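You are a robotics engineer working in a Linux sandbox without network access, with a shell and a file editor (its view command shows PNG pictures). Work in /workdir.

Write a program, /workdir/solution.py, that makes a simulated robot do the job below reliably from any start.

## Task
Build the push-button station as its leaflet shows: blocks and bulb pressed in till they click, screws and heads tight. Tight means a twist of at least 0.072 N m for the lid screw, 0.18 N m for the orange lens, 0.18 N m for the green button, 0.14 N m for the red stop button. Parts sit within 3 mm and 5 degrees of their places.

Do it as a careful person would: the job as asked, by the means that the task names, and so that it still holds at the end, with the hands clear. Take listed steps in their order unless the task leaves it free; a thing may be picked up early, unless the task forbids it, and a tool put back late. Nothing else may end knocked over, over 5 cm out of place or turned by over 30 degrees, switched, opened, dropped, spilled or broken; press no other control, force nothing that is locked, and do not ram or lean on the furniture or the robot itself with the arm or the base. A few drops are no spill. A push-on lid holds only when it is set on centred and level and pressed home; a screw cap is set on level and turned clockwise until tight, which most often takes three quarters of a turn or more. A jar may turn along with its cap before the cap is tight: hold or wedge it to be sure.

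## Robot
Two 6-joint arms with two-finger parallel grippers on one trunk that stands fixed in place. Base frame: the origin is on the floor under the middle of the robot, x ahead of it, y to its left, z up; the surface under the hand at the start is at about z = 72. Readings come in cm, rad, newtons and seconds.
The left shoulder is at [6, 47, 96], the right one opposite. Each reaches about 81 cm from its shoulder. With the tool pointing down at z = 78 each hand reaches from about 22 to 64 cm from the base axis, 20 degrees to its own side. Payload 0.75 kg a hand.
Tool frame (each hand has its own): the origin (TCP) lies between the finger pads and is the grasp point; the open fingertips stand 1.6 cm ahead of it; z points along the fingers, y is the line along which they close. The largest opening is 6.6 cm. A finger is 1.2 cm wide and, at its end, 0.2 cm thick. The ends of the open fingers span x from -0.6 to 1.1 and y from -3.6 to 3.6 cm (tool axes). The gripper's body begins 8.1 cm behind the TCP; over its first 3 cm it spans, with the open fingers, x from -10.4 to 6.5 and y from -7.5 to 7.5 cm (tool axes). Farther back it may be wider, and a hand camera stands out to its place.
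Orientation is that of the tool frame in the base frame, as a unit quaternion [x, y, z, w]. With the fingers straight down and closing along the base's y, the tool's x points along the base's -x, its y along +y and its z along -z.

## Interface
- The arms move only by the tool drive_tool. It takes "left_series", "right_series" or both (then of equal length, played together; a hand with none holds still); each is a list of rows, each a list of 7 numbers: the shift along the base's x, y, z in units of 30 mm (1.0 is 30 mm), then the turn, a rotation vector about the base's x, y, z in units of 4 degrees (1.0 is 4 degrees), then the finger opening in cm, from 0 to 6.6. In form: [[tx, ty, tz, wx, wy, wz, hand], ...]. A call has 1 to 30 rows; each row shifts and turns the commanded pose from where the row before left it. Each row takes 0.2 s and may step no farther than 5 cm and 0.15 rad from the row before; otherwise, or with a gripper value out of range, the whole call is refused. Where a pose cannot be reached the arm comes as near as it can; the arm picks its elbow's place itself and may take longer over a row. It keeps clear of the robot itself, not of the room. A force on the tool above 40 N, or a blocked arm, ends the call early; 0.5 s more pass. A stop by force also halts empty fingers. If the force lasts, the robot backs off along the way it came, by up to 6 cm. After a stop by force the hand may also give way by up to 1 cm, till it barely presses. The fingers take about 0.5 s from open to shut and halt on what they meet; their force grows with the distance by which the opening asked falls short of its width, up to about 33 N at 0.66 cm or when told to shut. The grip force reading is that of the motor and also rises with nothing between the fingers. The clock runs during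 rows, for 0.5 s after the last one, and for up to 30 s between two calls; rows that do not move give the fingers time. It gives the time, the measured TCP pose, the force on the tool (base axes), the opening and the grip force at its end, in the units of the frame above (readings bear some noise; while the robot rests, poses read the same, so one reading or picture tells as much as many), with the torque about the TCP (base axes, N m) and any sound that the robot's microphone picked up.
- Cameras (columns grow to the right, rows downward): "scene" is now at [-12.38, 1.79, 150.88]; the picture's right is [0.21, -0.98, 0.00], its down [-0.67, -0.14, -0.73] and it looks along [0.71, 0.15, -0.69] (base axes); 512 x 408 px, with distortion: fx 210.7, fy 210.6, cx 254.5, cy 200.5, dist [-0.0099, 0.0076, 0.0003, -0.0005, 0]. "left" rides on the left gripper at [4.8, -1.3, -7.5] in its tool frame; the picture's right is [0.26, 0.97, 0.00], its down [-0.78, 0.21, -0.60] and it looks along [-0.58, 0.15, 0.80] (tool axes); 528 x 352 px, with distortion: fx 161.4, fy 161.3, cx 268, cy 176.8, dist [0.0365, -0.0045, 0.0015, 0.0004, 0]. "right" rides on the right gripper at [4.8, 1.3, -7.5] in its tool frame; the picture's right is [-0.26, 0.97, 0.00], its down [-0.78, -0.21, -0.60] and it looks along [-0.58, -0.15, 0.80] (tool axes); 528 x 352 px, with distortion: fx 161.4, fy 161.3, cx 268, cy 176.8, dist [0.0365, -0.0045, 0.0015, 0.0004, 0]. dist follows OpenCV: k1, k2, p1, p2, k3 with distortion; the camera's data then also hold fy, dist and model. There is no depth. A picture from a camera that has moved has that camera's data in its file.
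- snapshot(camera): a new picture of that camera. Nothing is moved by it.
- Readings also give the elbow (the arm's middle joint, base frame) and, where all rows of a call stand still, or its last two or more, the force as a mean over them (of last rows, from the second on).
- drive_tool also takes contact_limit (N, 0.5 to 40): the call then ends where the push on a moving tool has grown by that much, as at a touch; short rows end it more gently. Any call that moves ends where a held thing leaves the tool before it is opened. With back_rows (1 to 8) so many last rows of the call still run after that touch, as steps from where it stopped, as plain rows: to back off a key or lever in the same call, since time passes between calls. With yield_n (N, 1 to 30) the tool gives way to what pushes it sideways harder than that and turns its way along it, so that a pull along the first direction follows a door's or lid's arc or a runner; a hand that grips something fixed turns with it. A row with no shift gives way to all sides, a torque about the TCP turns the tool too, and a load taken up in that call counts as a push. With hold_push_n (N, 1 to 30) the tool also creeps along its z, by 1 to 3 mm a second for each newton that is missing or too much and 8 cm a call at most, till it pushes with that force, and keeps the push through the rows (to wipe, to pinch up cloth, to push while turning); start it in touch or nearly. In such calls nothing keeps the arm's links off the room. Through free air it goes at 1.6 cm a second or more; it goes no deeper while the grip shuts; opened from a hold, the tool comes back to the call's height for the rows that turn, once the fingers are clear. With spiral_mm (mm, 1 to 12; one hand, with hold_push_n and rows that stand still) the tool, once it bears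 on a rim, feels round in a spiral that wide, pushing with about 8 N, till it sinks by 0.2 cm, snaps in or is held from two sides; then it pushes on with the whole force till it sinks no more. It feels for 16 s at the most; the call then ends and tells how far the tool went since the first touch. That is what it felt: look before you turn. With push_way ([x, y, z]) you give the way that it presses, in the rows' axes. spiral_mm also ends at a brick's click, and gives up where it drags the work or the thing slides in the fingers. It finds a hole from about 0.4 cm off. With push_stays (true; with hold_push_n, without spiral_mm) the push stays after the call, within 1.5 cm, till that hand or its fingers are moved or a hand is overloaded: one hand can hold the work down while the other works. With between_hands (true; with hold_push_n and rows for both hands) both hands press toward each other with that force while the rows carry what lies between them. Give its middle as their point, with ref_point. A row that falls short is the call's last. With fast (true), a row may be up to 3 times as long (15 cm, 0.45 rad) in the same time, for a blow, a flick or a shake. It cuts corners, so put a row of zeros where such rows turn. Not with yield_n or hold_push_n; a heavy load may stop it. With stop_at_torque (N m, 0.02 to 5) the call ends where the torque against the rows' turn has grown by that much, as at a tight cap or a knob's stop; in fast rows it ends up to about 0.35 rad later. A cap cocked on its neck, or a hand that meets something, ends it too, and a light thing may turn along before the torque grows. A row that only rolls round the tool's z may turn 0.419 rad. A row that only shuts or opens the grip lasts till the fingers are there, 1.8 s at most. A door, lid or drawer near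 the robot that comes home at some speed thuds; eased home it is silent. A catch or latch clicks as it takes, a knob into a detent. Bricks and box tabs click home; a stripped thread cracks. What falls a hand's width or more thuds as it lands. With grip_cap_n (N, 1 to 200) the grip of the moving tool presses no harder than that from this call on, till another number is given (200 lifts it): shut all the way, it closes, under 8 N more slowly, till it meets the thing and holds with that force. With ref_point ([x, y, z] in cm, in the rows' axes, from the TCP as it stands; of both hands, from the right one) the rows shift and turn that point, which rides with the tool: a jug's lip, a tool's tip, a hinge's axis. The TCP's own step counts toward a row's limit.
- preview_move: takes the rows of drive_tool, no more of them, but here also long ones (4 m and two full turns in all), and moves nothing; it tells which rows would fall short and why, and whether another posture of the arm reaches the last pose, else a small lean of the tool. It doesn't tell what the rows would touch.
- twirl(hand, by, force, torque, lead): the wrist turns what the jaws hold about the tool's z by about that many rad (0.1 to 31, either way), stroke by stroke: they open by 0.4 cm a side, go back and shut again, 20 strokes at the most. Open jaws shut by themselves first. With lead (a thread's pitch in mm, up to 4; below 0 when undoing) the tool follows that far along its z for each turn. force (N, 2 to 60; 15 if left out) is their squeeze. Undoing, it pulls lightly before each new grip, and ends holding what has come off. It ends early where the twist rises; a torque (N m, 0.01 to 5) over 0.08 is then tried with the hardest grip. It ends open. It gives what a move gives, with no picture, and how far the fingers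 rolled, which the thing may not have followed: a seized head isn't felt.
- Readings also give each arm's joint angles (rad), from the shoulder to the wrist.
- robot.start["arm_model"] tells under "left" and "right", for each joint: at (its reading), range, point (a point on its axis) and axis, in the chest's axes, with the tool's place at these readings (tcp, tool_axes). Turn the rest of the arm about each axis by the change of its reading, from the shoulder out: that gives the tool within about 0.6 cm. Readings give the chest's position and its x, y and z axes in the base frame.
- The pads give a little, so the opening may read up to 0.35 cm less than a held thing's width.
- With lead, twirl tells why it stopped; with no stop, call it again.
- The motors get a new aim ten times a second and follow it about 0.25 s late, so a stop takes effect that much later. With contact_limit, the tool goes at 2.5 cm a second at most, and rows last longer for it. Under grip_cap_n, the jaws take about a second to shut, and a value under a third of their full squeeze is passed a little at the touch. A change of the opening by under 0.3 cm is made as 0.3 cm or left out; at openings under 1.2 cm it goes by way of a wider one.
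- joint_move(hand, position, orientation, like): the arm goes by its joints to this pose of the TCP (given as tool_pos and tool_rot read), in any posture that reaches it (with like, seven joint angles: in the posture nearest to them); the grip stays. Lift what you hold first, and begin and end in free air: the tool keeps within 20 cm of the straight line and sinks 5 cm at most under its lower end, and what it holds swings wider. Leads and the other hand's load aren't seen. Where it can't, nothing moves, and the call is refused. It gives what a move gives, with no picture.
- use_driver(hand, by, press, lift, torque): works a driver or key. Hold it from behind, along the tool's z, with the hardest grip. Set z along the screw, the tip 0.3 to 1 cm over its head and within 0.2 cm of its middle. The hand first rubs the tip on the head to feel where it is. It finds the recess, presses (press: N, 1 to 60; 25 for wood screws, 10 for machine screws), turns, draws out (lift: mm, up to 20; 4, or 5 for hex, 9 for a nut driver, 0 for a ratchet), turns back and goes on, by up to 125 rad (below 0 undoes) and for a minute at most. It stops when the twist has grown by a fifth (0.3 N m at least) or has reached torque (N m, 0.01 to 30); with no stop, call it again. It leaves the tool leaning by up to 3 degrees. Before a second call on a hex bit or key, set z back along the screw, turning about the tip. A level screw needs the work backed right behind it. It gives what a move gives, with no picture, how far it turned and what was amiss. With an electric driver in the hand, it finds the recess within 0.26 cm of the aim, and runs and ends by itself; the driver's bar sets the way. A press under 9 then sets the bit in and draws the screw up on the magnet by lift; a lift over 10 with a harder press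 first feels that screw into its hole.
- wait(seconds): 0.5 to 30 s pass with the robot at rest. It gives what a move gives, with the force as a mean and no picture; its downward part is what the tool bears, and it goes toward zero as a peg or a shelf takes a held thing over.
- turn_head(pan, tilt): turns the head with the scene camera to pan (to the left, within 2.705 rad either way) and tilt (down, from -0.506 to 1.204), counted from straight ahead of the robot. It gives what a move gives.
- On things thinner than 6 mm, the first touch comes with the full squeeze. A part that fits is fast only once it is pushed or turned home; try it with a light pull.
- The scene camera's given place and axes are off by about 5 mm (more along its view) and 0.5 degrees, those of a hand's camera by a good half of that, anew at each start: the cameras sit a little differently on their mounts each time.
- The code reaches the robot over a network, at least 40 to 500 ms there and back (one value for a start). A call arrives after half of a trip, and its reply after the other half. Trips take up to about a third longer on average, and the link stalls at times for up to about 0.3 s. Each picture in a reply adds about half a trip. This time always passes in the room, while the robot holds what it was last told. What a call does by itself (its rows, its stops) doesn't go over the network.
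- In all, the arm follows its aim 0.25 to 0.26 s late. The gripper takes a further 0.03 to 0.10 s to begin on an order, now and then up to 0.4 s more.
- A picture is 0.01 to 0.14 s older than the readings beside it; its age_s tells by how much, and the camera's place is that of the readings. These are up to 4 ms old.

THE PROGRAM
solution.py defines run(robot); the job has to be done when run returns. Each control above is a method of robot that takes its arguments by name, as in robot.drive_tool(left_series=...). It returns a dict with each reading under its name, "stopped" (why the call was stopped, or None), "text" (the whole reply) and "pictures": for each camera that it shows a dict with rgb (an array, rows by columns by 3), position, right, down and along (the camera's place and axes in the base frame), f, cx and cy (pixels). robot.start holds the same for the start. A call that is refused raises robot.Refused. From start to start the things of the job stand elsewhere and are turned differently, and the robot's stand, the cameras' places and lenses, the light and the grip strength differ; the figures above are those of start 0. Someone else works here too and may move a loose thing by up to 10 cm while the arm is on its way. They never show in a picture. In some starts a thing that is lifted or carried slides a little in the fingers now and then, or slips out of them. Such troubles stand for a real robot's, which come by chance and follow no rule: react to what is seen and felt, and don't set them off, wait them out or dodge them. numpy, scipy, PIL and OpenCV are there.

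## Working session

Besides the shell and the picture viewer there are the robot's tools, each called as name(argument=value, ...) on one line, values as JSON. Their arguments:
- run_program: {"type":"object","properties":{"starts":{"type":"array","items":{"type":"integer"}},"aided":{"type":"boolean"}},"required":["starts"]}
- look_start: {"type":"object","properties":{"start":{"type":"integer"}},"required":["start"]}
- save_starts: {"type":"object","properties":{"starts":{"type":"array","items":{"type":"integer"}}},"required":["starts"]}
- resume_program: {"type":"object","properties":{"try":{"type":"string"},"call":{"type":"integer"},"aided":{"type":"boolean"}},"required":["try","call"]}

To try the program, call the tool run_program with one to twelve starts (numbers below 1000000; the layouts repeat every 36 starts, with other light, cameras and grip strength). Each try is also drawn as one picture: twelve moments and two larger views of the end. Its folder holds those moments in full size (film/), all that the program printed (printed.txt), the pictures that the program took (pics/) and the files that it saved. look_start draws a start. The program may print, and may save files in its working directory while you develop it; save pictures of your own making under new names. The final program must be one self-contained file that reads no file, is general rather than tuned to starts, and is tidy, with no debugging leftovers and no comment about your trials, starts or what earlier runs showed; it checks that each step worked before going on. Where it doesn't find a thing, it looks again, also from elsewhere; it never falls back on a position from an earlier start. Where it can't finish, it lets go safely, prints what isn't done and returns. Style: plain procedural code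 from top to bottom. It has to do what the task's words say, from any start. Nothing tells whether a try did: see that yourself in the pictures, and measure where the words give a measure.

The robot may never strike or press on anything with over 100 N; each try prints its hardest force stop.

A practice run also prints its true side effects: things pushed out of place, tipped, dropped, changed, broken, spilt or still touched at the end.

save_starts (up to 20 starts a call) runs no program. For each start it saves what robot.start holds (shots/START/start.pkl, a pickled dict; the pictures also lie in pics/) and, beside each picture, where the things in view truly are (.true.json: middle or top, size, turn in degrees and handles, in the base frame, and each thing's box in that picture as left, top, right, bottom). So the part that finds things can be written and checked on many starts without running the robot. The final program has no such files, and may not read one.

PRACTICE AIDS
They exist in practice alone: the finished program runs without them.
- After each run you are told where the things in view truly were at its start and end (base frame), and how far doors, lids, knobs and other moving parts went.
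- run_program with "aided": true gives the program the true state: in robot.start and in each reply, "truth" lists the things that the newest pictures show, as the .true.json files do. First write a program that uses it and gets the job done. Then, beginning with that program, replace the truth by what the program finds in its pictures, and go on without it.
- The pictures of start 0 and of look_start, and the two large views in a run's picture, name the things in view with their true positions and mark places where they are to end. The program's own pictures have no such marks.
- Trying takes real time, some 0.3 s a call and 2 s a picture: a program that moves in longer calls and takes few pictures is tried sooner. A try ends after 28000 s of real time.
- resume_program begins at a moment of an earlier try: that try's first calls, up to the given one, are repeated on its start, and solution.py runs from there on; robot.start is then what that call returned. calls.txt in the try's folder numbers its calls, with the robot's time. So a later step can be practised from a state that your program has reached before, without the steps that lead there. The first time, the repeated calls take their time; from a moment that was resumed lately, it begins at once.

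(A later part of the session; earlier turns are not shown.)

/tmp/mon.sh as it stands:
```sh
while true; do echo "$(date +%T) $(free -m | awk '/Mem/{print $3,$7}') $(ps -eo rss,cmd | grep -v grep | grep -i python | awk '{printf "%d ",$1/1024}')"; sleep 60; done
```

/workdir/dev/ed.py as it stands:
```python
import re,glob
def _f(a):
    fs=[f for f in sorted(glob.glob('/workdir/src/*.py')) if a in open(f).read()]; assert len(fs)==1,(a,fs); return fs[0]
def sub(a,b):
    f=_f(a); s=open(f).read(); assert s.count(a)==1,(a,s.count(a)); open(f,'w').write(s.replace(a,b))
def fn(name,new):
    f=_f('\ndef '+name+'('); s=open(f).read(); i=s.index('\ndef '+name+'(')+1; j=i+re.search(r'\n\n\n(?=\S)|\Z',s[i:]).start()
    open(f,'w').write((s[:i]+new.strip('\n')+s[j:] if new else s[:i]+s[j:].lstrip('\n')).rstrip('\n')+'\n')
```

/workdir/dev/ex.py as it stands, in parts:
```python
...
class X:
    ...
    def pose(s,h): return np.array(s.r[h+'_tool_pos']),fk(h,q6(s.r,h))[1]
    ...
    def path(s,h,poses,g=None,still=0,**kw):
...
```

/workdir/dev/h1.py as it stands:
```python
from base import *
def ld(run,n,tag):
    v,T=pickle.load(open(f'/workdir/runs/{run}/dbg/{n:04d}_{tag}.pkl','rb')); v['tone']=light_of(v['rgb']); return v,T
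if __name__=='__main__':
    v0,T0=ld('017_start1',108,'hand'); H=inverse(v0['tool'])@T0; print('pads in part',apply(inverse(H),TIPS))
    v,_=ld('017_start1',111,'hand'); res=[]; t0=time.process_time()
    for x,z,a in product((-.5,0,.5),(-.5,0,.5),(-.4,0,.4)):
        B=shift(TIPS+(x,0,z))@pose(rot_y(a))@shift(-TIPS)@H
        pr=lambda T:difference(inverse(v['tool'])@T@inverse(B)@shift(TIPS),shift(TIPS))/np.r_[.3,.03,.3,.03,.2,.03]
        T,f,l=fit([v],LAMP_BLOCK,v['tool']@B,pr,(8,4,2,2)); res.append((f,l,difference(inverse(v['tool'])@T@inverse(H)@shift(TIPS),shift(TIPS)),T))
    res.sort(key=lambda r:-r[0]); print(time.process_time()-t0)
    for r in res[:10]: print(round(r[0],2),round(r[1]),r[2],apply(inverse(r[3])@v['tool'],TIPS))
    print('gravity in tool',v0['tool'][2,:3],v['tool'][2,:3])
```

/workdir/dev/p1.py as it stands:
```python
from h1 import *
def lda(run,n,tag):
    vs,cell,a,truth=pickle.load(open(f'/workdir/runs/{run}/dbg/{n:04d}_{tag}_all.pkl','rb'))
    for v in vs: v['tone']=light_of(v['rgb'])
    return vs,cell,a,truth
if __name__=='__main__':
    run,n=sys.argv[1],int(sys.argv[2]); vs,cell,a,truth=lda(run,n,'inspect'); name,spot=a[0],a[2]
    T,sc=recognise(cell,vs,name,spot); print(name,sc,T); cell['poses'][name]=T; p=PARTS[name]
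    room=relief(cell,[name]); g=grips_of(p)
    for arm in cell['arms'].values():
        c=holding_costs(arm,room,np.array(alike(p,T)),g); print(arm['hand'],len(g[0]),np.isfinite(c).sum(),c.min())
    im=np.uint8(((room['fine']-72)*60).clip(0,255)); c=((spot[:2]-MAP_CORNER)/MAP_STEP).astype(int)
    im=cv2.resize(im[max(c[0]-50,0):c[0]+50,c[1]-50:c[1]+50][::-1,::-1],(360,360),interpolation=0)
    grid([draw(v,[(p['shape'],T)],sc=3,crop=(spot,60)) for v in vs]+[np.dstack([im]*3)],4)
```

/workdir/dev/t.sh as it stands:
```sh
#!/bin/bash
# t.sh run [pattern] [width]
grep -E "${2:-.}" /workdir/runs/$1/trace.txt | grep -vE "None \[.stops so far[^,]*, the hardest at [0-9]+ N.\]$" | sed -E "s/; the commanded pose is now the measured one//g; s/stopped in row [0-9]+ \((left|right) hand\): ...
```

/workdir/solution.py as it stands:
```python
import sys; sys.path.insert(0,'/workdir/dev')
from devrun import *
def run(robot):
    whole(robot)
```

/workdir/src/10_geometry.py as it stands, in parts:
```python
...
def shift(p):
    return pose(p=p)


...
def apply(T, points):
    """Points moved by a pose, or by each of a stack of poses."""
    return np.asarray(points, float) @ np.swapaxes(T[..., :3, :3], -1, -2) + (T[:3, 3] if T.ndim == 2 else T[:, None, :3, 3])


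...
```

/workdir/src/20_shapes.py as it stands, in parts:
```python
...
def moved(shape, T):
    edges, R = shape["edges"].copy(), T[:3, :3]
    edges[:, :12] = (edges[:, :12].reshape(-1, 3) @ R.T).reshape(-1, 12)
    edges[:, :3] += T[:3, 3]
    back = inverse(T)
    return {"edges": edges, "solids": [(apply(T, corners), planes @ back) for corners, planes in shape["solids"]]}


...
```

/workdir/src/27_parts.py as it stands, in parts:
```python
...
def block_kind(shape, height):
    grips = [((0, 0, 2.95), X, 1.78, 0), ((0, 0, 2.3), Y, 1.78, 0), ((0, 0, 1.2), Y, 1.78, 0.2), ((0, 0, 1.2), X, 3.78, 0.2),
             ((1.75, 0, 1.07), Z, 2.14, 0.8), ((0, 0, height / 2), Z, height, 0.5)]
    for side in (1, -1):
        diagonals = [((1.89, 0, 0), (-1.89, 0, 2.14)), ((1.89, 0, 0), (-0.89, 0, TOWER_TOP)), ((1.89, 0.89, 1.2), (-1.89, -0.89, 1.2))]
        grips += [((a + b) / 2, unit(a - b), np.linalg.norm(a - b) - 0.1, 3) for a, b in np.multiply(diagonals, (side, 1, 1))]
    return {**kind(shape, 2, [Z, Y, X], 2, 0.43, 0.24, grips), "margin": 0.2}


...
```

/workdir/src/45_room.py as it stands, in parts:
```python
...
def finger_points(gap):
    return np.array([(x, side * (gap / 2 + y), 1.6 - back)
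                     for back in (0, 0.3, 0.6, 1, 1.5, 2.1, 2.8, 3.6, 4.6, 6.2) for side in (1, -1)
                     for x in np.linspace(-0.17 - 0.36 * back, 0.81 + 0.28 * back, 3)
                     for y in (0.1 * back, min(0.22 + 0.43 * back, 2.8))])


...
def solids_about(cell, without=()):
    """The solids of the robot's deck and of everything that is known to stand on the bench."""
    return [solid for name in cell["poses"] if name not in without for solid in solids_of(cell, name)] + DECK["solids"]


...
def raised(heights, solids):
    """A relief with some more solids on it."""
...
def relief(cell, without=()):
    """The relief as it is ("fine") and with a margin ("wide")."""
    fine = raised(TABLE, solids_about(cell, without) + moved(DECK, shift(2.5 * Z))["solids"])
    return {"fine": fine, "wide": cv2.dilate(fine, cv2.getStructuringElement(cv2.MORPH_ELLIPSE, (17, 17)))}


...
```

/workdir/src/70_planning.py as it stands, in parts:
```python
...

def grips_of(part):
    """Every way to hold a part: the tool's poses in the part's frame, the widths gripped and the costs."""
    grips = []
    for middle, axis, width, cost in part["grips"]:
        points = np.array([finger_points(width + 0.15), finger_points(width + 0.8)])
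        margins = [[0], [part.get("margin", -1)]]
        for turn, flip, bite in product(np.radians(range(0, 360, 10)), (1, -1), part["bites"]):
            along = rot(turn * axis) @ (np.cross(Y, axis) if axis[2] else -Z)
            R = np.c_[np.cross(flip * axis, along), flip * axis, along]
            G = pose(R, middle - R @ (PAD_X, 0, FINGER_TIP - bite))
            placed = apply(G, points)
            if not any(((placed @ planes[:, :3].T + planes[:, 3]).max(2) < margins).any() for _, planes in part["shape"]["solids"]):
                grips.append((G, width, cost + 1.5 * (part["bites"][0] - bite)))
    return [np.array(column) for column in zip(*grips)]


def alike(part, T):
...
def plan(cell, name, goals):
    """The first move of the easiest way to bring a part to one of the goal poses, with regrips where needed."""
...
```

```bash
cd /workdir/dev && python - <<'EOF'
from ed import *
sub("""    fine = raised(TABLE, solids_about(cell, without) + moved(DECK, shift(2.5 * Z))["solids"])""","""    fine = raised(TABLE, solids_about(cell, without))""")
sub("((1.75, 0, 1.07), Z, 2.14, 0.8),","((1.75, 0, 1.07), Z, 2.14, 0.8), ((1.55, 0, 1.07), Z, 2.14, 0.7),")
fn('grips_of','''
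def grips_of(part):
    """Every way to hold a part: the tool's poses in the part's frame, the widths gripped and the costs."""
    grips = []
    for middle, axis, width, cost in part["grips"]:
        points = np.array([finger_points(width + 0.15), finger_points(width + 0.8)])
        for turn, flip, bite in product(np.radians(range(0, 360, 10)), (1, -1), part["bites"]):
            along = rot(turn * axis) @ (np.cross(Y, axis) if axis[2] else -Z)
            R = np.c_[np.cross(flip * axis, along), flip * axis, along]
            G = pose(R, middle - R @ (PAD_X, 0, FINGER_TIP - bite))
            placed = apply(G, points)
            shut, ajar = np.min([(placed @ planes[:, :3].T + planes[:, 3]).max(2) for _, planes in part["shape"]["solids"]], (0, 2))
            if shut >= 0:
                grips.append((G, width, cost + 1.5 * (part["bites"][0] - bite) + 2 * (ajar < part.get("margin", -1))))
    return [np.array(column) for column in zip(*grips)]
''')
EOF
cat > q5.py <<'EOF'
from p1 import *
import re
for run in sorted(glob.glob('/workdir/runs/0[2-4]*_start*'))[::-1]:
    if not os.path.exists(run+'/trace.txt'): continue
    for l in open(run+'/trace.txt'):
        m=re.match(r'\[(\d+) \d+s\] PLAN (.*(block|bulb)) (left|right)',l)
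        if not m: continue
        try: vs,cell,a,truth=lda(os.path.basename(run),int(m[1]),'inspect'); _,T=ld(os.path.basename(run),int(m[1]),'inspect')
        except Exception: continue
        name=m[2]
        if a[0]!=name: continue
        for arm in cell['arms'].values(): arm['shunned']=[]
        cell['poses'][name]=T; p=PARTS[name]; cell.setdefault('lanes',[])
        try: c=plan(cell,name,[cell['poses']['case']@shift(p['place'])@shift(.5*p['proud']*Z)])['cost']
        except Setback: c=99
        print(os.path.basename(run),m[1],name,'%.2f'%c,flush=True)
EOF
(timeout 560 python q5.py > /tmp/q_new.txt &  SRC=/tmp/src_038 timeout 560 python q5.py > /tmp/q_old.txt; wait); wc -l /tmp/q_*.txt; paste /tmp/q_new.txt <(awk '{print $NF}' /tmp/q_old.txt) | awk '$(NF-1)-$NF>0.6 || $(NF-1)>7'
```

```text
  72 /tmp/q_new.txt
  72 /tmp/q_old.txt
 144 total
040_start28 136 green switch block 8.75	8.75
036_start9 192 white lamp block 99.00	99.00
036_start9 300 bulb 99.00	99.00
036_start3 169 green switch block 99.00	99.00
036_start3 199 green switch block 99.00	99.00
036_start3 224 red switch block 99.00	99.00
036_start3 251 red switch block 99.00	99.00
036_start3 363 bulb 99.00	99.00
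036_start12 178 white lamp block 99.00	99.00
034_start34 399 bulb 3.35	1.52
034_start12 96 white lamp block 4.93	2.83
034_start12 157 green switch block 8.91	7.01
025_start0 115 bulb 99.00	99.00
023_start0 121 bulb 99.00	99.00
```

```bash
cd /workdir && python dev/build.py /tmp/built.py && cp -r src /tmp/src_041 && (nohup bash /tmp/mon.sh > /tmp/mon.txt 2>&1 &)
```

```text
unused globals []
backdrop shadows {'alike'}
telling shadows {'alike'}
likely_spots shadows {'plan'}
posture_cost shadows {'within'}
plan shadows {'grip'}
set_in shadows {'attempt'}
2148 lines; longest 137
```

run_program(starts=[16,18,23,25,27,30,33,35,2,12,0,4], aided=true)

```text
start 16: the program ran to its end; ended at 2744 s after 1609 calls; force stops 0; side effects: none; picture: runs/041_start16/film.png
truly, at the start (base frame, cm): station lid middle [33.8, 0.0, 74.8], turned -90.0 degrees; white legend plate middle [49.9, 40.0, 72.4], turned 80.0 degrees; black legend plate middle [31.8, 18.0, 73.3], turned -177.0 degrees; red legend plate middle [42.6, 30.5, 73.3], turned -90.0 degrees; white lamp block middle [26.2, 8.8, 73.8], turned 77.0 degrees; green switch block middle [59.7, 31.0, 72.9], turned -75.0 degrees; red switch block middle [54.5, 23.1, 73.8], turned 94.0 degrees; pilot bulb middle [33.5, 26.6, 73.5], turned 63.0 degrees; lid screw middle [42.3, -16.8, 74.9], turned -90.0 degrees; orange lens middle [25.2, -7.6, 74.2], turned -149.0 degrees; green button middle [31.6, -38.1, 73.4], turned 98.0 degrees; red stop button middle [27.5, -18.6, 74.3], turned -122.0 degrees; station case middle [45.3, 0.0, 74.8], turned -90.0 degrees; button kit board middle [41.3, 0.0, 73.6], turned -90.0 degrees; red screwdriver middle [50.3, -24.5, 74.4], turned 90.0 degrees
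truly, at the end (base frame, cm): station lid middle [44.6, -0.5, 78.3], turned -94.0 degrees; white legend plate middle [44.3, 4.1, 79.7], turned -95.0 degrees; black legend plate middle [44.0, -0.5, 79.7], turned -93.0 degrees; red legend plate middle [44.0, -4.6, 79.9], turned -148.0 degrees; lid screw middle [44.1, -8.3, 77.7], turned -115.0 degrees; lid screw middle [45.2, 7.2, 77.7], turned -99.0 degrees; orange lens middle [45.0, 4.1, 80.8], turned -108.0 degrees; green button middle [44.6, -0.5, 80.4], turned -161.0 degrees; red stop button middle [44.3, -5.1, 81.1], turned 151.0 degrees; red screwdriver middle [49.9, -24.7, 74.4], turned 89.0 degrees

start 18: the program ran to its end; ended at 3535 s after 1650 calls; force stops 0; side effects: none; picture: runs/041_start18/film.png
truly, at the start (base frame, cm): station lid middle [33.8, -5.0, 74.8], turned -90.0 degrees; white legend plate middle [50.6, 25.0, 73.3], turned -90.0 degrees; black legend plate middle [27.1, 4.7, 73.3], turned -97.0 degrees; red legend plate middle [39.9, 35.6, 72.4], turned 90.0 degrees; white lamp block middle [30.6, 11.4, 73.8], turned 43.0 degrees; green switch block middle [58.1, 19.0, 73.7], turned 0.0 degrees; red switch block middle [57.8, 6.1, 73.8], turned -18.0 degrees; pilot bulb middle [28.3, -12.3, 73.5], turned -3.0 degrees; lid screw middle [42.3, -21.8, 74.9], turned -90.0 degrees; lid screw middle [42.3, -26.2, 74.9], turned -90.0 degrees; orange lens middle [26.7, -16.8, 74.2], turned 150.0 degrees; green button middle [28.0, -23.1, 73.8], turned 127.0 degrees; red stop button middle [36.0, -18.8, 74.3], turned -17.0 degrees; station case middle [45.3, -5.0, 74.8], turned -90.0 degrees; button kit board middle [41.3, -5.0, 73.6], turned -90.0 degrees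; red screwdriver middle [50.3, -29.5, 74.4], turned 90.0 degrees
truly, at the end (base frame, cm): station lid middle [44.5, -4.8, 78.3], turned -89.0 degrees; white legend plate middle [43.8, -0.3, 79.7], turned -88.0 degrees; black legend plate middle [43.8, -4.9, 79.7], turned -88.0 degrees; red legend plate middle [43.9, -9.5, 79.7], turned -89.0 degrees; lid screw middle [44.7, -12.7, 77.7], turned -88.0 degrees; lid screw middle [44.4, 2.9, 77.7], turned -91.0 degrees; orange lens middle [44.4, -0.2, 80.8], turned -168.0 degrees; green button middle [44.5, -4.8, 80.4], turned 134.0 degrees; red stop button middle [44.6, -9.4, 81.0], turned -20.0 degrees; red screwdriver middle [50.1, -29.7, 74.4], turned 90.0 degrees

start 23: the program ran to its end; ended at 2835 s after 1641 calls; force stops 0; side effects: none; picture: runs/041_start23/film.png
truly, at the start (base frame, cm): station lid middle [33.8, 0.0, 74.8], turned -90.0 degrees; white legend plate middle [55.1, 34.0, 73.3], turned -49.0 degrees; black legend plate middle [29.7, 29.5, 73.3], turned 25.0 degrees; red legend plate middle [48.7, 39.9, 72.4], turned -93.0 degrees; white lamp block middle [27.0, 18.8, 73.8], turned -175.0 degrees; green switch block middle [58.5, 9.7, 73.7], turned -6.0 degrees; red switch block middle [58.8, 22.2, 73.5], turned -9.0 degrees; pilot bulb middle [44.7, 15.2, 73.5], turned 55.0 degrees; lid screw middle [42.3, -16.8, 74.9], turned -90.0 degrees; lid screw middle [42.3, -21.2, 74.9], turned -90.0 degrees; orange lens middle [39.3, -36.8, 74.2], turned 174.0 degrees; green button middle [25.2, -35.2, 73.8], turned -30.0 degrees; red stop button middle [26.5, 2.9, 74.3], turned -125.0 degrees; station case middle [45.3, 0.0, 74.8], turned -90.0 degrees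; button kit board middle [41.3, 0.0, 73.6], turned -90.0 degrees; red screwdriver middle [50.3, -24.5, 74.4], turned 90.0 degrees
truly, at the end (base frame, cm): station lid middle [45.0, 0.1, 78.3], turned -91.0 degrees; white legend plate middle [44.4, 4.7, 79.7], turned -91.0 degrees; black legend plate middle [44.3, 0.1, 79.7], turned -90.0 degrees; red legend plate middle [44.2, -4.5, 79.7], turned -91.0 degrees; lid screw middle [45.1, 7.9, 77.7], turned -143.0 degrees; orange lens middle [45.0, 4.7, 80.8], turned -159.0 degrees; green button middle [45.0, 0.1, 80.4], turned -35.0 degrees; red stop button middle [44.9, -4.5, 81.0], turned -167.0 degrees; red screwdriver middle [50.7, -24.7, 74.4], turned 90.0 degrees

start 25: the program ran to its end; ended at 3199 s after 1678 calls; force stops 0; side effects: none; picture: runs/041_start25/film.png
truly, at the start (base frame, cm): station lid middle [35.4, -4.3, 74.8], turned -67.0 degrees; white legend plate middle [55.4, 38.7, 72.9], turned 84.0 degrees; black legend plate middle [35.6, 13.2, 73.3], turned 163.0 degrees; red legend plate middle [46.6, 40.8, 72.4], turned 44.0 degrees; white lamp block middle [37.1, 28.6, 73.8], turned 144.0 degrees; green switch block middle [60.8, 10.4, 73.8], turned -161.0 degrees; red switch block middle [59.2, 18.9, 73.8], turned -104.0 degrees; pilot bulb middle [47.4, 26.0, 73.5], turned 9.0 degrees; lid screw middle [47.3, -16.8, 74.9], turned -90.0 degrees; lid screw middle [47.3, -21.2, 74.9], turned -90.0 degrees; orange lens middle [31.5, -26.8, 74.2], turned -83.0 degrees; green button middle [36.2, -37.9, 73.5], turned -63.0 degrees; red stop button middle [32.1, -20.0, 74.3], turned -66.0 degrees; button kit board middle [46.3, 0.0, 73.6], turned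 -90.0 degrees; station case middle [50.3, 0.0, 74.8], turned -90.0 degrees; red screwdriver middle [55.3, -24.5, 74.4], turned 90.0 degrees
truly, at the end (base frame, cm): station lid middle [48.9, 1.3, 78.3], turned -86.0 degrees; white legend plate middle [47.9, 5.8, 79.7], turned -86.0 degrees; black legend plate middle [48.2, 1.2, 79.7], turned -85.0 degrees; red legend plate middle [48.5, -3.3, 79.7], turned -87.0 degrees; lid screw middle [49.4, -6.5, 77.7], turned -113.0 degrees; lid screw middle [48.4, 9.0, 77.7], turned -121.0 degrees; orange lens middle [48.6, 5.9, 80.8], turned -128.0 degrees; green button middle [48.9, 1.3, 80.4], turned 48.0 degrees; red stop button middle [49.2, -3.3, 81.0], turned -68.0 degrees; red screwdriver middle [55.3, -25.0, 74.4], turned 89.0 degrees

start 27: the program ran to its end; ended at 2947 s after 1531 calls; force stops 0; side effects: none; picture: runs/041_start27/film.png
truly, at the start (base frame, cm): station lid middle [33.8, -5.0, 74.8], turned -90.0 degrees; white legend plate middle [54.9, 24.1, 73.3], turned 8.0 degrees; black legend plate middle [32.0, 14.9, 73.3], turned 171.0 degrees; red legend plate middle [49.5, 32.9, 73.0], turned -90.0 degrees; white lamp block middle [33.3, 6.9, 73.8], turned 70.0 degrees; green switch block middle [55.3, -5.6, 73.8], turned 151.0 degrees; red switch block middle [53.1, 14.2, 73.8], turned -31.0 degrees; pilot bulb middle [36.3, 21.8, 73.5], turned -84.0 degrees; lid screw middle [42.3, -21.8, 74.9], turned -90.0 degrees; lid screw middle [42.3, -26.2, 74.9], turned -90.0 degrees; orange lens middle [26.5, 4.2, 74.2], turned -162.0 degrees; green button middle [25.2, -39.9, 73.8], turned -92.0 degrees; red stop button middle [26.4, -31.7, 74.3], turned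 79.0 degrees; button kit board middle [41.3, -5.0, 73.6], turned -90.0 degrees; station case middle [45.3, -5.0, 74.8], turned -90.0 degrees; red screwdriver middle [50.3, -29.5, 74.4], turned 90.0 degrees
truly, at the end (base frame, cm): station lid middle [45.2, -4.6, 78.3], turned -90.0 degrees; white legend plate middle [44.5, 0.0, 79.7], turned -90.0 degrees; black legend plate middle [44.5, -4.6, 79.7], turned -89.0 degrees; red legend plate middle [44.5, -9.3, 79.7], turned -89.0 degrees; lid screw middle [45.1, -12.4, 77.7], turned -21.0 degrees; lid screw middle [45.2, 3.2, 77.7], turned -29.0 degrees; orange lens middle [45.2, 0.0, 80.8], turned 88.0 degrees; green button middle [45.2, -4.6, 80.4], turned -77.0 degrees; red stop button middle [45.2, -9.2, 81.0], turned 78.0 degrees; red screwdriver middle [50.3, -29.7, 74.4], turned 90.0 degrees

start 30: the program ran to its end; ended at 3197 s after 1618 calls; force stops 0; side effects: none; picture: runs/041_start30/film.png
truly, at the start (base frame, cm): station lid middle [33.8, -5.0, 74.8], turned -90.0 degrees; white legend plate middle [54.6, 30.1, 73.3], turned 144.0 degrees; black legend plate middle [28.3, 16.9, 73.3], turned -3.0 degrees; red legend plate middle [46.6, 34.0, 72.4], turned 127.0 degrees; white lamp block middle [33.2, 7.6, 73.8], turned 111.0 degrees; green switch block middle [58.8, 15.1, 73.5], turned 0.0 degrees; red switch block middle [55.1, -7.0, 73.8], turned -84.0 degrees; pilot bulb middle [31.0, -17.4, 73.5], turned -79.0 degrees; lid screw middle [42.3, -21.8, 74.9], turned -90.0 degrees; lid screw middle [42.3, -26.2, 74.9], turned -90.0 degrees; orange lens middle [25.4, -36.9, 74.2], turned 58.0 degrees; green button middle [32.8, -41.8, 73.8], turned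 179.0 degrees; red stop button middle [25.7, 5.3, 74.3], turned 167.0 degrees; station case middle [45.3, -5.0, 74.8], turned -90.0 degrees; button kit board middle [41.3, -5.0, 73.6], turned -90.0 degrees; red screwdriver middle [50.3, -29.5, 74.4], turned 90.0 degrees
truly, at the end (base frame, cm): station lid middle [44.7, -5.2, 78.3], turned -93.0 degrees; white legend plate middle [44.3, -0.6, 79.7], turned -95.0 degrees; black legend plate middle [44.1, -5.2, 79.7], turned -94.0 degrees; red legend plate middle [43.8, -9.8, 79.7], turned -93.0 degrees; lid screw middle [44.3, -13.0, 77.7], turned -132.0 degrees; lid screw middle [45.2, 2.6, 77.7], turned -79.0 degrees; orange lens middle [45.0, -0.6, 80.8], turned 54.0 degrees; green button middle [44.7, -5.2, 80.4], turned -171.0 degrees; red stop button middle [44.5, -9.8, 81.0], turned -53.0 degrees; red screwdriver middle [49.9, -29.6, 74.4], turned 90.0 degrees

start 33: the program ran to its end; ended at 2680 s after 1542 calls; force stops 0; side effects: none; picture: runs/041_start33/film.png
truly, at the start (base frame, cm): station lid middle [33.8, -5.0, 74.8], turned -90.0 degrees; white legend plate middle [43.6, 36.1, 72.4], turned 97.0 degrees; black legend plate middle [24.5, 2.3, 73.2], turned -179.0 degrees; red legend plate middle [55.9, 34.3, 72.9], turned -60.0 degrees; white lamp block middle [30.3, 18.2, 73.8], turned 123.0 degrees; green switch block middle [55.2, -7.9, 73.8], turned -169.0 degrees; red switch block middle [58.3, 9.6, 73.7], turned 0.0 degrees; pilot bulb middle [33.9, 5.8, 73.5], turned -8.0 degrees; lid screw middle [42.3, -21.8, 74.9], turned -90.0 degrees; lid screw middle [42.3, -26.2, 74.9], turned -90.0 degrees; orange lens middle [27.3, -5.0, 74.2], turned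 -39.0 degrees; green button middle [26.3, -13.2, 73.8], turned -176.0 degrees; red stop button middle [30.1, -21.0, 74.3], turned 171.0 degrees; station case middle [45.3, -5.0, 74.8], turned -90.0 degrees; button kit board middle [41.3, -5.0, 73.6], turned -90.0 degrees; red screwdriver middle [50.3, -29.5, 74.4], turned 90.0 degrees
truly, at the end (base frame, cm): station lid middle [45.4, -4.7, 78.3], turned -92.0 degrees; white legend plate middle [44.9, -0.1, 79.7], turned -92.0 degrees; black legend plate middle [44.7, -4.6, 79.7], turned -90.0 degrees; red legend plate middle [44.6, -9.3, 79.7], turned -91.0 degrees; lid screw middle [45.2, -12.5, 77.7], turned -113.0 degrees; lid screw middle [45.6, 3.1, 77.7], turned -93.0 degrees; orange lens middle [45.5, -0.1, 80.8], turned 16.0 degrees; green button middle [45.4, -4.7, 80.4], turned -144.0 degrees; red stop button middle [45.3, -9.3, 81.0], turned 160.0 degrees; red screwdriver middle [50.0, -29.6, 74.4], turned 90.0 degrees

start 35: the program ran to its end; ended at 740 s after 371 calls; force stops 0; side effects: none; picture: runs/041_start35/film.png
truly, at the start (base frame, cm): station lid middle [33.8, 0.0, 74.8], turned -90.0 degrees; white legend plate middle [54.2, 33.5, 73.3], turned -110.0 degrees; black legend plate middle [32.0, 15.5, 73.3], turned 40.0 degrees; red legend plate middle [42.0, 37.9, 73.4], turned -142.0 degrees; white lamp block middle [27.0, 0.5, 73.8], turned 28.0 degrees; green switch block middle [53.2, 16.6, 73.8], turned -67.0 degrees; red switch block middle [59.9, 15.3, 72.9], turned 98.0 degrees; pilot bulb middle [25.7, 19.8, 73.5], turned 137.0 degrees; orange lens middle [27.1, -14.7, 74.2], turned 158.0 degrees; green button middle [38.3, -38.2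, 73.4], turned 88.0 degrees; red stop button middle [28.2, -34.3, 74.3], turned -136.0 degrees; station case middle [45.3, 0.0, 74.8], turned -90.0 degrees; button kit board middle [41.3, 0.0, 73.6], turned -90.0 degrees; red screwdriver middle [50.3, -24.5, 74.4], turned 90.0 degrees; button station leaflet middle [76.0, 4.5, 85.3], turned -96.0 degrees
truly, at the end (base frame, cm): station lid middle [33.8, 0.0, 74.8], turned -90.0 degrees; white legend plate middle [54.2, 33.5, 73.3], turned -110.0 degrees; black legend plate middle [32.0, 15.5, 73.3], turned 40.0 degrees; red legend plate middle [42.0, 37.9, 73.4], turned -142.0 degrees; white lamp block middle [45.2, 4.6, 75.7], turned 90.0 degrees; green switch block middle [45.3, 2.3, 76.1], turned 90.0 degrees; red switch block middle [59.9, 15.3, 72.9], turned 98.0 degrees; lid screw middle [42.3, -16.8, 74.9], turned -90.0 degrees; lid screw middle [42.3, -21.2, 74.9], turned -90.0 degrees; orange lens middle [27.1, -14.7, 74.2], turned 158.0 degrees; green button middle [38.3, -38.3, 73.4], turned 88.0 degrees; red stop button middle [28.2, -34.3, 74.3], turned -136.0 degrees; red screwdriver middle [50.3, -24.5, 74.4], turned 90.0 degrees
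FAILED fit the green switch block

start 2: the program ran to its end; ended at 2902 s after 1699 calls; force stops 0; side effects: none; picture: runs/041_start2/film.png
truly, at the start (base frame, cm): station lid middle [33.8, 5.0, 74.8], turned -90.0 degrees; white legend plate middle [47.4, 46.8, 72.4], turned -68.0 degrees; black legend plate middle [26.3, 13.9, 73.3], turned 34.0 degrees; red legend plate middle [54.6, 42.7, 73.3], turned -164.0 degrees; white lamp block middle [37.3, 43.7, 73.4], turned 76.0 degrees; green switch block middle [55.4, 19.2, 73.8], turned 148.0 degrees; red switch block middle [56.2, 0.9, 73.8], turned -17.0 degrees; pilot bulb middle [31.7, 31.2, 73.5], turned -47.0 degrees; lid screw middle [42.3, -11.8, 74.9], turned -90.0 degrees; lid screw middle [42.3, -16.2, 74.9], turned -90.0 degrees; orange lens middle [27.2, -21.3, 74.2], turned -169.0 degrees; green button middle [37.0, -36.8, 72.9], turned -167.0 degrees; red stop button middle [28.5, -12.3, 74.3], turned 45.0 degrees; red screwdriver middle [50.3, -19.5, 74.4], turned 90.0 degrees; button kit board middle [41.3, 5.0, 73.6], turned -90.0 degrees; station case middle [45.3, 5.0, 74.8], turned -90.0 degrees
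truly, at the end (base frame, cm): station lid middle [45.1, 4.3, 78.3], turned -92.0 degrees; white legend plate middle [44.5, 8.9, 79.7], turned -93.0 degrees; black legend plate middle [44.4, 4.3, 79.7], turned -90.0 degrees; red legend plate middle [44.2, -0.3, 79.7], turned -93.0 degrees; lid screw middle [45.3, 12.1, 77.7], turned -82.0 degrees; orange lens middle [45.2, 8.9, 80.8], turned 173.0 degrees; green button middle [45.1, 4.3, 80.4], turned 48.0 degrees; red stop button middle [44.9, -0.3, 81.0], turned 1.0 degrees; red screwdriver middle [50.1, -20.2, 74.4], turned 90.0 degrees

start 12: the program ran to its end; ended at 3302 s after 1657 calls; force stops 1, the hardest at 40 N; side effects: none; picture: runs/041_start12/film.png
truly, at the start (base frame, cm): station lid middle [43.8, -5.0, 74.8], turned -90.0 degrees; white legend plate middle [60.6, 25.0, 73.3], turned -90.0 degrees; black legend plate middle [39.8, 21.6, 73.3], turned -86.0 degrees; red legend plate middle [60.6, 36.4, 72.4], turned -11.0 degrees; white lamp block middle [44.5, 8.2, 73.8], turned 46.0 degrees; green switch block middle [70.2, 22.1, 73.3], turned 20.0 degrees; red switch block middle [67.0, 26.2, 73.8], turned -6.0 degrees; pilot bulb middle [38.2, 12.9, 73.5], turned -26.0 degrees; lid screw middle [52.3, -21.8, 74.9], turned -90.0 degrees; orange lens middle [37.6, -36.1, 74.2], turned 63.0 degrees; green button middle [36.4, -23.6, 73.8], turned -60.0 degrees; red stop button middle [35.0, -15.8, 74.3], turned -27.0 degrees; button kit board middle [51.3, -5.0, 73.6], turned -90.0 degrees; station case middle [55.3, -5.0, 74.8], turned -90.0 degrees; red screwdriver middle [60.3, -29.5, 74.4], turned 90.0 degrees
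truly, at the end (base frame, cm): station lid middle [55.6, -5.5, 78.3], turned -90.0 degrees; white legend plate middle [55.0, -1.0, 79.7], turned -90.0 degrees; black legend plate middle [54.9, -5.5, 79.7], turned -91.0 degrees; red legend plate middle [54.9, -10.2, 79.7], turned -89.0 degrees; lid screw middle [55.6, -13.4, 77.7], turned -117.0 degrees; lid screw middle [55.6, 2.2, 77.7], turned -66.0 degrees; orange lens middle [55.6, -0.9, 80.8], turned 21.0 degrees; green button middle [55.6, -5.5, 80.4], turned -81.0 degrees; red stop button middle [55.6, -10.1, 81.0], turned -42.0 degrees; red screwdriver middle [60.1, -29.6, 74.4], turned 90.0 degrees

start 0: the program ran to its end; ended at 3100 s after 1781 calls; force stops 0; side effects: none; picture: runs/041_start0/film.png
truly, at the start (base frame, cm): station lid middle [38.8, 0.0, 74.8], turned -90.0 degrees; white legend plate middle [56.5, 42.4, 72.4], turned -24.0 degrees; black legend plate middle [36.6, 15.8, 73.3], turned 177.0 degrees; red legend plate middle [47.6, 30.5, 73.3], turned -90.0 degrees; white lamp block middle [35.3, 26.2, 73.8], turned 158.0 degrees; green switch block middle [61.7, 2.7, 73.8], turned -10.0 degrees; red switch block middle [65.0, 23.9, 72.9], turned 177.0 degrees; pilot bulb middle [39.7, 10.9, 73.5], turned -71.0 degrees; lid screw middle [47.3, -16.8, 74.9], turned -90.0 degrees; lid screw middle [47.3, -21.2, 74.9], turned -90.0 degrees; orange lens middle [32.5, -30.6, 74.2], turned 160.0 degrees; green button middle [30.2, -12.9, 73.8], turned -150.0 degrees; red stop button middle [32.1, -21.5, 74.3], turned -164.0 degrees; button kit board middle [46.3, 0.0, 73.6], turned -90.0 degrees; station case middle [50.3, 0.0, 74.8], turned -90.0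 degrees
truly, at the end (base frame, cm): station lid middle [49.3, 0.6, 78.3], turned -87.0 degrees; white legend plate middle [48.3, 5.1, 79.7], turned -87.0 degrees; black legend plate middle [48.7, 0.6, 79.7], turned -85.0 degrees; red legend plate middle [48.9, -4.0, 79.7], turned -88.0 degrees; lid screw middle [49.8, -7.2, 77.7], turned -106.0 degrees; lid screw middle [48.9, 8.3, 77.7], turned -97.0 degrees; orange lens middle [49.1, 5.2, 80.8], turned 173.0 degrees; green button middle [49.3, 0.6, 80.4], turned 118.0 degrees; red stop button middle [49.6, -4.0, 81.0], turned -161.0 degrees; red screwdriver middle [55.2, -24.8, 74.4], turned 90.0 degrees

start 4: the program ran to its end; ended at 2794 s after 1518 calls; force stops 0; side effects: none; picture: runs/041_start4/film.png
truly, at the start (base frame, cm): station lid middle [38.8, 0.0, 74.8], turned -90.0 degrees; white legend plate middle [58.9, 41.5, 72.4], turned -17.0 degrees; black legend plate middle [30.4, 15.1, 73.3], turned -167.0 degrees; red legend plate middle [47.6, 30.5, 73.3], turned -90.0 degrees; white lamp block middle [33.3, 21.2, 73.8], turned -55.0 degrees; green switch block middle [61.3, 5.3, 73.8], turned -166.0 degrees; red switch block middle [63.6, 27.1, 73.6], turned 0.0 degrees; pilot bulb middle [44.1, 38.9, 72.6], turned 124.0 degrees; lid screw middle [47.3, -16.8, 74.9], turned -90.0 degrees; orange lens middle [31.7, -8.4, 74.2], turned -127.0 degrees; green button middle [30.3, -30.7, 73.8], turned -122.0 degrees; red stop button middle [30.4, -14.3, 74.3], turned -73.0 degrees; button kit board middle [46.3, 0.0, 73.6], turned -90.0 degrees; station case middle [50.3, 0.0, 74.8], turned -90.0 degrees; red screwdriver middle [55.3, -24.5, 74.4], turned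 90.0 degrees
truly, at the end (base frame, cm): station lid middle [50.4, -0.4, 78.3], turned -91.0 degrees; white legend plate middle [49.8, 4.2, 79.7], turned -91.0 degrees; black legend plate middle [49.7, -0.4, 79.7], turned -90.0 degrees; red legend plate middle [49.6, -5.0, 79.7], turned -90.0 degrees; lid screw middle [50.3, -8.2, 77.7], turned -26.0 degrees; lid screw middle [50.5, 7.4, 77.7], turned -70.0 degrees; orange lens middle [50.5, 4.2, 80.8], turned -152.0 degrees; green button middle [50.4, -0.4, 80.4], turned -123.0 degrees; red stop button middle [50.3, -5.0, 81.0], turned -102.0 degrees; red screwdriver middle [55.1, -24.9, 74.4], turned 91.0 degrees
```

```bash
cd /workdir; tail -2 /tmp/mon.txt; sort -k2 -n /tmp/mon.txt | tail -1; pkill -f mon.sh; for s in 16 18 23 25 27 30 33 35 2 12 0 4; do echo "== $s"; dev/t.sh 041_start$s "SETBACK|CHECKPOINT end|REFUSED" 170; done
```

```text
22:02:00 339 3647 12 
22:03:00 343 3644 12 
20:46:58 3397 590 12 14 0 14 1 276 0 1 304 14 0 1 292 14 0 1 301 14 0 1 300 14 0 1 296 14 14 0 0 1 1 283 310 14 0 14 1 298 0 1 305 14 0 1 279 14 0 1 301 
== 16
[1609 2744s] CHECKPOINT end cpu 86 real 3333
== 18
[1650 3534s] CHECKPOINT end cpu 92 real 4247
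== 23
[287 531s] SETBACK the red switch block did not click
[1641 2835s] CHECKPOINT end cpu 90 real 3477
== 25
[322 635s] SETBACK the bulb did not click
[1678 3199s] CHECKPOINT end cpu 88 real 3994
== 27
[1531 2946s] CHECKPOINT end cpu 87 real 3593
== 30
[1618 3197s] CHECKPOINT end cpu 90 real 3768
== 33
[1542 2680s] CHECKPOINT end cpu 82 real 3340
== 35
[162 307s] SETBACK the left arm stopped: the held thing left the tool
[232 448s] SETBACK there is no way to take the green switch block to its place
[368 729s] SETBACK there is no way to take the green switch block to its place
[371 740s] CHECKPOINT end cpu 46 real 633
== 2
[1410 2436s] SETBACK the orange lens has slid in the fingers
[1699 2902s] CHECKPOINT end cpu 92 real 3482
== 12
[1657 3302s] CHECKPOINT end cpu 91 real 4046
== 0
[1058 1882s] SETBACK the black plate has slid in the fingers
[1319 2307s] SETBACK the green button does not sit in its place
[1321 2310s] SETBACK the left arm stopped: out of reach
[1781 3100s] CHECKPOINT end cpu 113 real 3735
== 4
[1518 2794s] CHECKPOINT end cpu 81 real 3440
```

```bash
cd /workdir && dev/t.sh 041_start16 . 170 | sed -n '/fit the red plate/,/keep the black/p;/keep the red plate/,$p' | grep -vE " station | slide " | head -90
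```

```text
[1153 1964s] CHECKPOINT fit the red plate cpu 66 real 2315
[1160 1980s] inspect red plate .646 [43.09 30.437 73.299]
[1160 1980s] PLAN red plate left False 1.767 3.06 [. .001 -1.] [-. -. -1.]
[1162 1985s] hover .846 [-.011 -.019 -.016 -. -.005 -.005]
[1169 1995s] grip 3.01 3.06 [.02 .097 -.174 -.003 -.008 -.011]
[1171 1996s] hand .755 [-.088 -.021 .038 -.006 -.002 -.012] 3.01
[1173 2000s] hand .762 [-.005 .05 .008 .022 -.004 .017] 3.01
[1189 2021s] inspect red plate .662 [33.33 7.597 73.337]
[1189 2021s] PLAN red plate right True .112 3.06 [.082 .155 -.985] [.174 .002 -.985]
[1192 2032s] hover .76 [.033 -.03 -. -.003 .003 .]
[1199 2043s] grip 2.98 3.06 [.04 -.095 -. .015 -.009 -.005]
[1201 2044s] hand .669 [-.008 .019 -.018 .014 .018 .009] 2.98
[1203 2048s] hand .63 [-.011 -.056 .078 -.018 -.022 -.018] 2.98
[1205 2051s] hand .686 [.002 -.017 .008 -.013 -.007 -.003] 2.98
[1208 2058s] aligned red plate 0 [.05 .014 1.207 .004 -.001 -.]
[1211 2061s] lower .377 [.045 .012 .603 .002 . -.] [1.1 .1 .8]
[1216 2064s] hand .671 [.099 .101 -.115 .04 .024 .021] 2.98
[1216 2064s] settled red plate [-.091 .016 .084 -.03 .02 -.029] [-.4 -.6 4.4]
[1225 2078s] check red plate .756 [-.008 .01 .005 .002 .018 -.014]
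[1225 2078s] CHECKPOINT keep the black plate straight cpu 70 real 2451
[1438 2451s] CHECKPOINT keep the red plate straight cpu 80 real 2949
[1444 2464s] check red plate .546 [.019 -.016 -.061 .019 -.171 .021]
[1451 2483s] check red plate .473 [-.045 -.014 .139 .074 .017 -.04]
[1451 2483s] CHECKPOINT fit the red stop button cpu 81 real 2973
[1458 2500s] inspect red stop button .72 [40.13 -28.996 74.472]
[1458 2500s] PLAN red stop button right True .021 3.76 [-.002 .001 -1.] [. . -1.]
[1460 2504s] hover .904 [-.01 -.013 .028 -.002 .005 .003]
[1468 2516s] grip 3.62 3.76 [-.056 -.002 -.177 .002 -.006 -.]
[1470 2517s] hand .78 [.053 -.018 .035 -.007 .005 .] 3.62
[1472 2520s] hand .691 [-.055 .005 .063 .022 -.082 -.001] 3.62
[1474 2522s] hand .696 [.001 .002 -.002 -.019 .005 .] 3.62
[1476 2528s] aligned red stop button 0 [-.008 .016 .949 .005 -.003 -.002]
[1478 2529s] lower .048 [.064 .088 .752 .007 -.005 -.002] [-.8 -1. 8.2]
[1481 2532s] hand .707 [-.021 -.008 .03 -.012 -.016 -.001] 3.62
[1483 2534s] hand .781 [.003 .004 -. -.008 .003 .003] 3.62
[1485 2539s] aligned red stop button 1 [.018 .019 1.032 .003 .001 .001]
[1488 2541s] lower .142 [.069 .072 .658 .004 -.001 .002] [-1.5 -2. 9.9]
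[1489 2556s] it sank and bears again, or is held from two sides ['the right tool went since the first touch: [.29, .0, -.5]'
[1489 2556s] felt [.296 .121 .177 .018 .018 -.002] [.62 -.06 4.19]
[1493 2558s] hand .749 [.107 .02 -.051 -.024 .002 -.002] 3.6
[1493 2558s] settled red stop button [.194 .066 .247 .035 .041 .] [-2.1 -3. 6.]
[1503 2573s] check red stop button .641 [.082 .066 .32 .032 -.029 -.004]
[1503 2573s] CHECKPOINT tighten the red stop button cpu 83 real 3094
[1512 2590s] gripped [.017 .061 .031] [-.4 .6 7.14] 3.64
[1514 2596s] turned red stop button .112 inf .07 [-.3 1.3 .1] 3.64 [(81.1, 8.0)]
[1527 2621s] gripped [-.089 .039 .132] [.15 .66 1.79] 3.66
[1528 2625s] the torque grew by the amount asked [' the torque grew by the amount asked']
[1529 2625s] turned red stop button .112 2.215 -.05 [-1.5 -.6 2.3] 3.6 [(81.1, 252.0)]
[1542 2642s] gripped [.05 .008 .11] [.14 .23 5.66] 3.66
[1543 2644s] the torque grew by the amount asked [' the torque grew by the amount asked']
[1544 2644s] turned red stop button .175 .159 .01 [.2 1. -1.2] 3.66 [(81.1, 244.0)]
[1554 2660s] check red stop button .679 [-.055 -.089 .11 -.039 .037 .001]
[1573 2688s] casegrip left .017 5.85 [-. -.182 -.983] [-.233 .425 -.141 .003 -. -.034]
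[1579 2700s] slid [.005 -.531 .068 -.01 -.004 -.053] [-.035 -.042 . . . -.001]
[1579 2700s] CHECKPOINT push the case back cpu 85 real 3255
[1598 2720s] casegrip left .02 5.83 [-.008 -.182 -.983] [-.192 .568 -.153 .005 .005 -.026]
[1606 2736s] slid [-.479 -.507 .023 -.007 -.001 -.067] [-.021 .093 . . . .003]
[1609 2744s] CHECKPOINT end cpu 86 real 3333
```

```bash
cd /workdir && dev/t.sh 041_start16 . 170 | sed -n '/keep the black plate/,/keep the red/p' | grep -vE " station | slide | hand " | head -70; cat dev/c2.py; cd dev; python c2.py 041_start16 1225 1452 "(0,-2.3,6.5)" 45
```

```text
[1225 2078s] CHECKPOINT keep the black plate straight cpu 70 real 2451
[1231 2091s] check black plate .62 [-.022 -. .009 .044 .014 .02]
[1231 2091s] CHECKPOINT fit the green button cpu 71 real 2460
[1237 2106s] inspect green button .487 [31.738 -38.089 73.471]
[1237 2106s] PLAN green button right True .209 3.0 [-.033 .535 -.844] [-.149 -.088 -.985]
[1240 2115s] hover .711 [-.064 .011 -.03 -. .001 .014]
[1246 2124s] grip 2.91 3.0 [-.142 .011 -.053 .005 .01 .004]
[1255 2140s] aligned green button 0 [.01 -.008 1.03 .001 -. -.003]
[1258 2142s] lower .559 [.089 .001 .241 .001 -.004 -.004] [1.8 -.2 1.5]
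[1260 2143s] settled green button [.004 .012 .425 .009 -.012 -.004] [1.9 .9 1.6]
[1269 2157s] check green button .643 [.047 -.009 .316 -.003 -.011 -.024]
[1269 2157s] CHECKPOINT tighten the green button cpu 74 real 2540
[1278 2173s] gripped [.013 .03 .04] [-.2 1.43 8.4] 2.87
[1280 2183s] turned green button .144 inf .07 [-1.1 .9 .] 2.87 [(80.6, -23.0)]
[1292 2204s] gripped [-.012 .035 .041] [.78 .08 2.67] 2.87
[1294 2212s] turned green button .144 inf .06 [-1.7 -1.7 .7] 2.87 [(80.4, 18.0)]
[1306 2234s] gripped [-.004 .058 .117] [-.12 -.42 1.24] 2.86
[1307 2236s] the torque grew by the amount asked [' the torque grew by the amount asked']
[1308 2236s] turned green button .144 1.45 -.35 [-.7 -1.5 .7] 2.86 [(80.4, -64.0)]
[1320 2251s] gripped [-.019 -.016 .044] [.07 .38 5.07] 2.86
[1321 2252s] the torque grew by the amount asked [' the torque grew by the amount asked']
[1322 2252s] turned green button .225 .043 -.36 [-.9 .7 -.1] 2.87 [(80.4, -68.0)]
[1332 2268s] check green button .642 [.053 -.029 -.008 -.023 -.018 -.013]
[1332 2268s] CHECKPOINT keep the white plate straight cpu 76 real 2712
[1338 2281s] check white plate .804 [.008 -.037 .038 -.002 -.002 -.021]
[1338 2281s] CHECKPOINT fit the orange lens cpu 76 real 2721
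[1344 2295s] inspect orange lens .599 [31.819 -29.04 74.312]
[1344 2295s] PLAN orange lens right True .039 2.96 [-.149 -.092 -.985] [-.121 -.125 -.985]
[1346 2300s] hover .764 [.009 -. -.036 -.003 .011 .009]
[1352 2308s] grip 2.87 2.96 [-.059 -.043 .009 -. -.006 -.005]
[1360 2321s] aligned orange lens 0 [-.026 .044 .977 .003 -.001 .001]
[1362 2322s] lower .381 [.005 -.014 .419 .002 -.002 .001] [-.3 .5 1.5]
[1367 2326s] settled orange lens [.004 .015 .277 -.004 .018 .001] [-.5 -.7 5.9]
[1376 2340s] check orange lens .712 [-.019 .029 .285 .009 .02 -.013]
[1376 2340s] CHECKPOINT tighten the orange lens cpu 79 real 2778
[1384 2354s] gripped [.047 .029 .104] [-.39 -.9 6.72] 2.84
[1386 2363s] turned orange lens .144 inf .05 [-1. -.6 .3] 2.82 [(81.0, 27.0)]
[1398 2385s] gripped [.043 .065 .003] [-.58 1. 5.26] 2.84
[1400 2393s] turned orange lens .144 inf .02 [-.3 1.3 1.8] 2.82 [(80.9, 66.0)]
[1412 2415s] gripped [.058 .058 .072] [.2 1.02 7.56] 2.87
[1413 2418s] the torque grew by the amount asked [' the torque grew by the amount asked']
[1414 2418s] turned orange lens .144 1.438 -.12 [-1.1 -.1 1.9] 2.86 [(80.8, -9.0)]
[1426 2434s] gripped [.093 .001 .038] [.33 1.04 4.54] 2.82
[1427 2435s] the torque grew by the amount asked [' the torque grew by the amount asked']
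[1428 2435s] turned orange lens .225 .176 -.28 [-2. -1.3 -1.2] 2.82 [(80.8, -15.0)]
[1438 2451s] check orange lens .74 [-.007 .023 -.005 .009 .011 .012]
[1438 2451s] CHECKPOINT keep the red plate straight cpu 80 real 2949
"crops of logged views about a case-frame point: run lo hi x,y,z half"
import sys; from base import *
run,lo,hi=sys.argv[1],int(sys.argv[2]),int(sys.argv[3]); p=np.array(eval(sys.argv[4]),float); h=int(sys.argv[5]); ims=[]
for f in sorted(glob.glob(f'/workdir/runs/{run}/dbg/*_station.pkl')):
    n=int(os.path.basename(f)[:4])
    if lo<=n<=hi:
        v,T=pickle.load(open(f,'rb')); ims.append(draw(v,[],sc=max(1,round(180/h)),crop=(apply(T,p),h),text=str(n)))
grid(ims,min(4,len(ims)))
```

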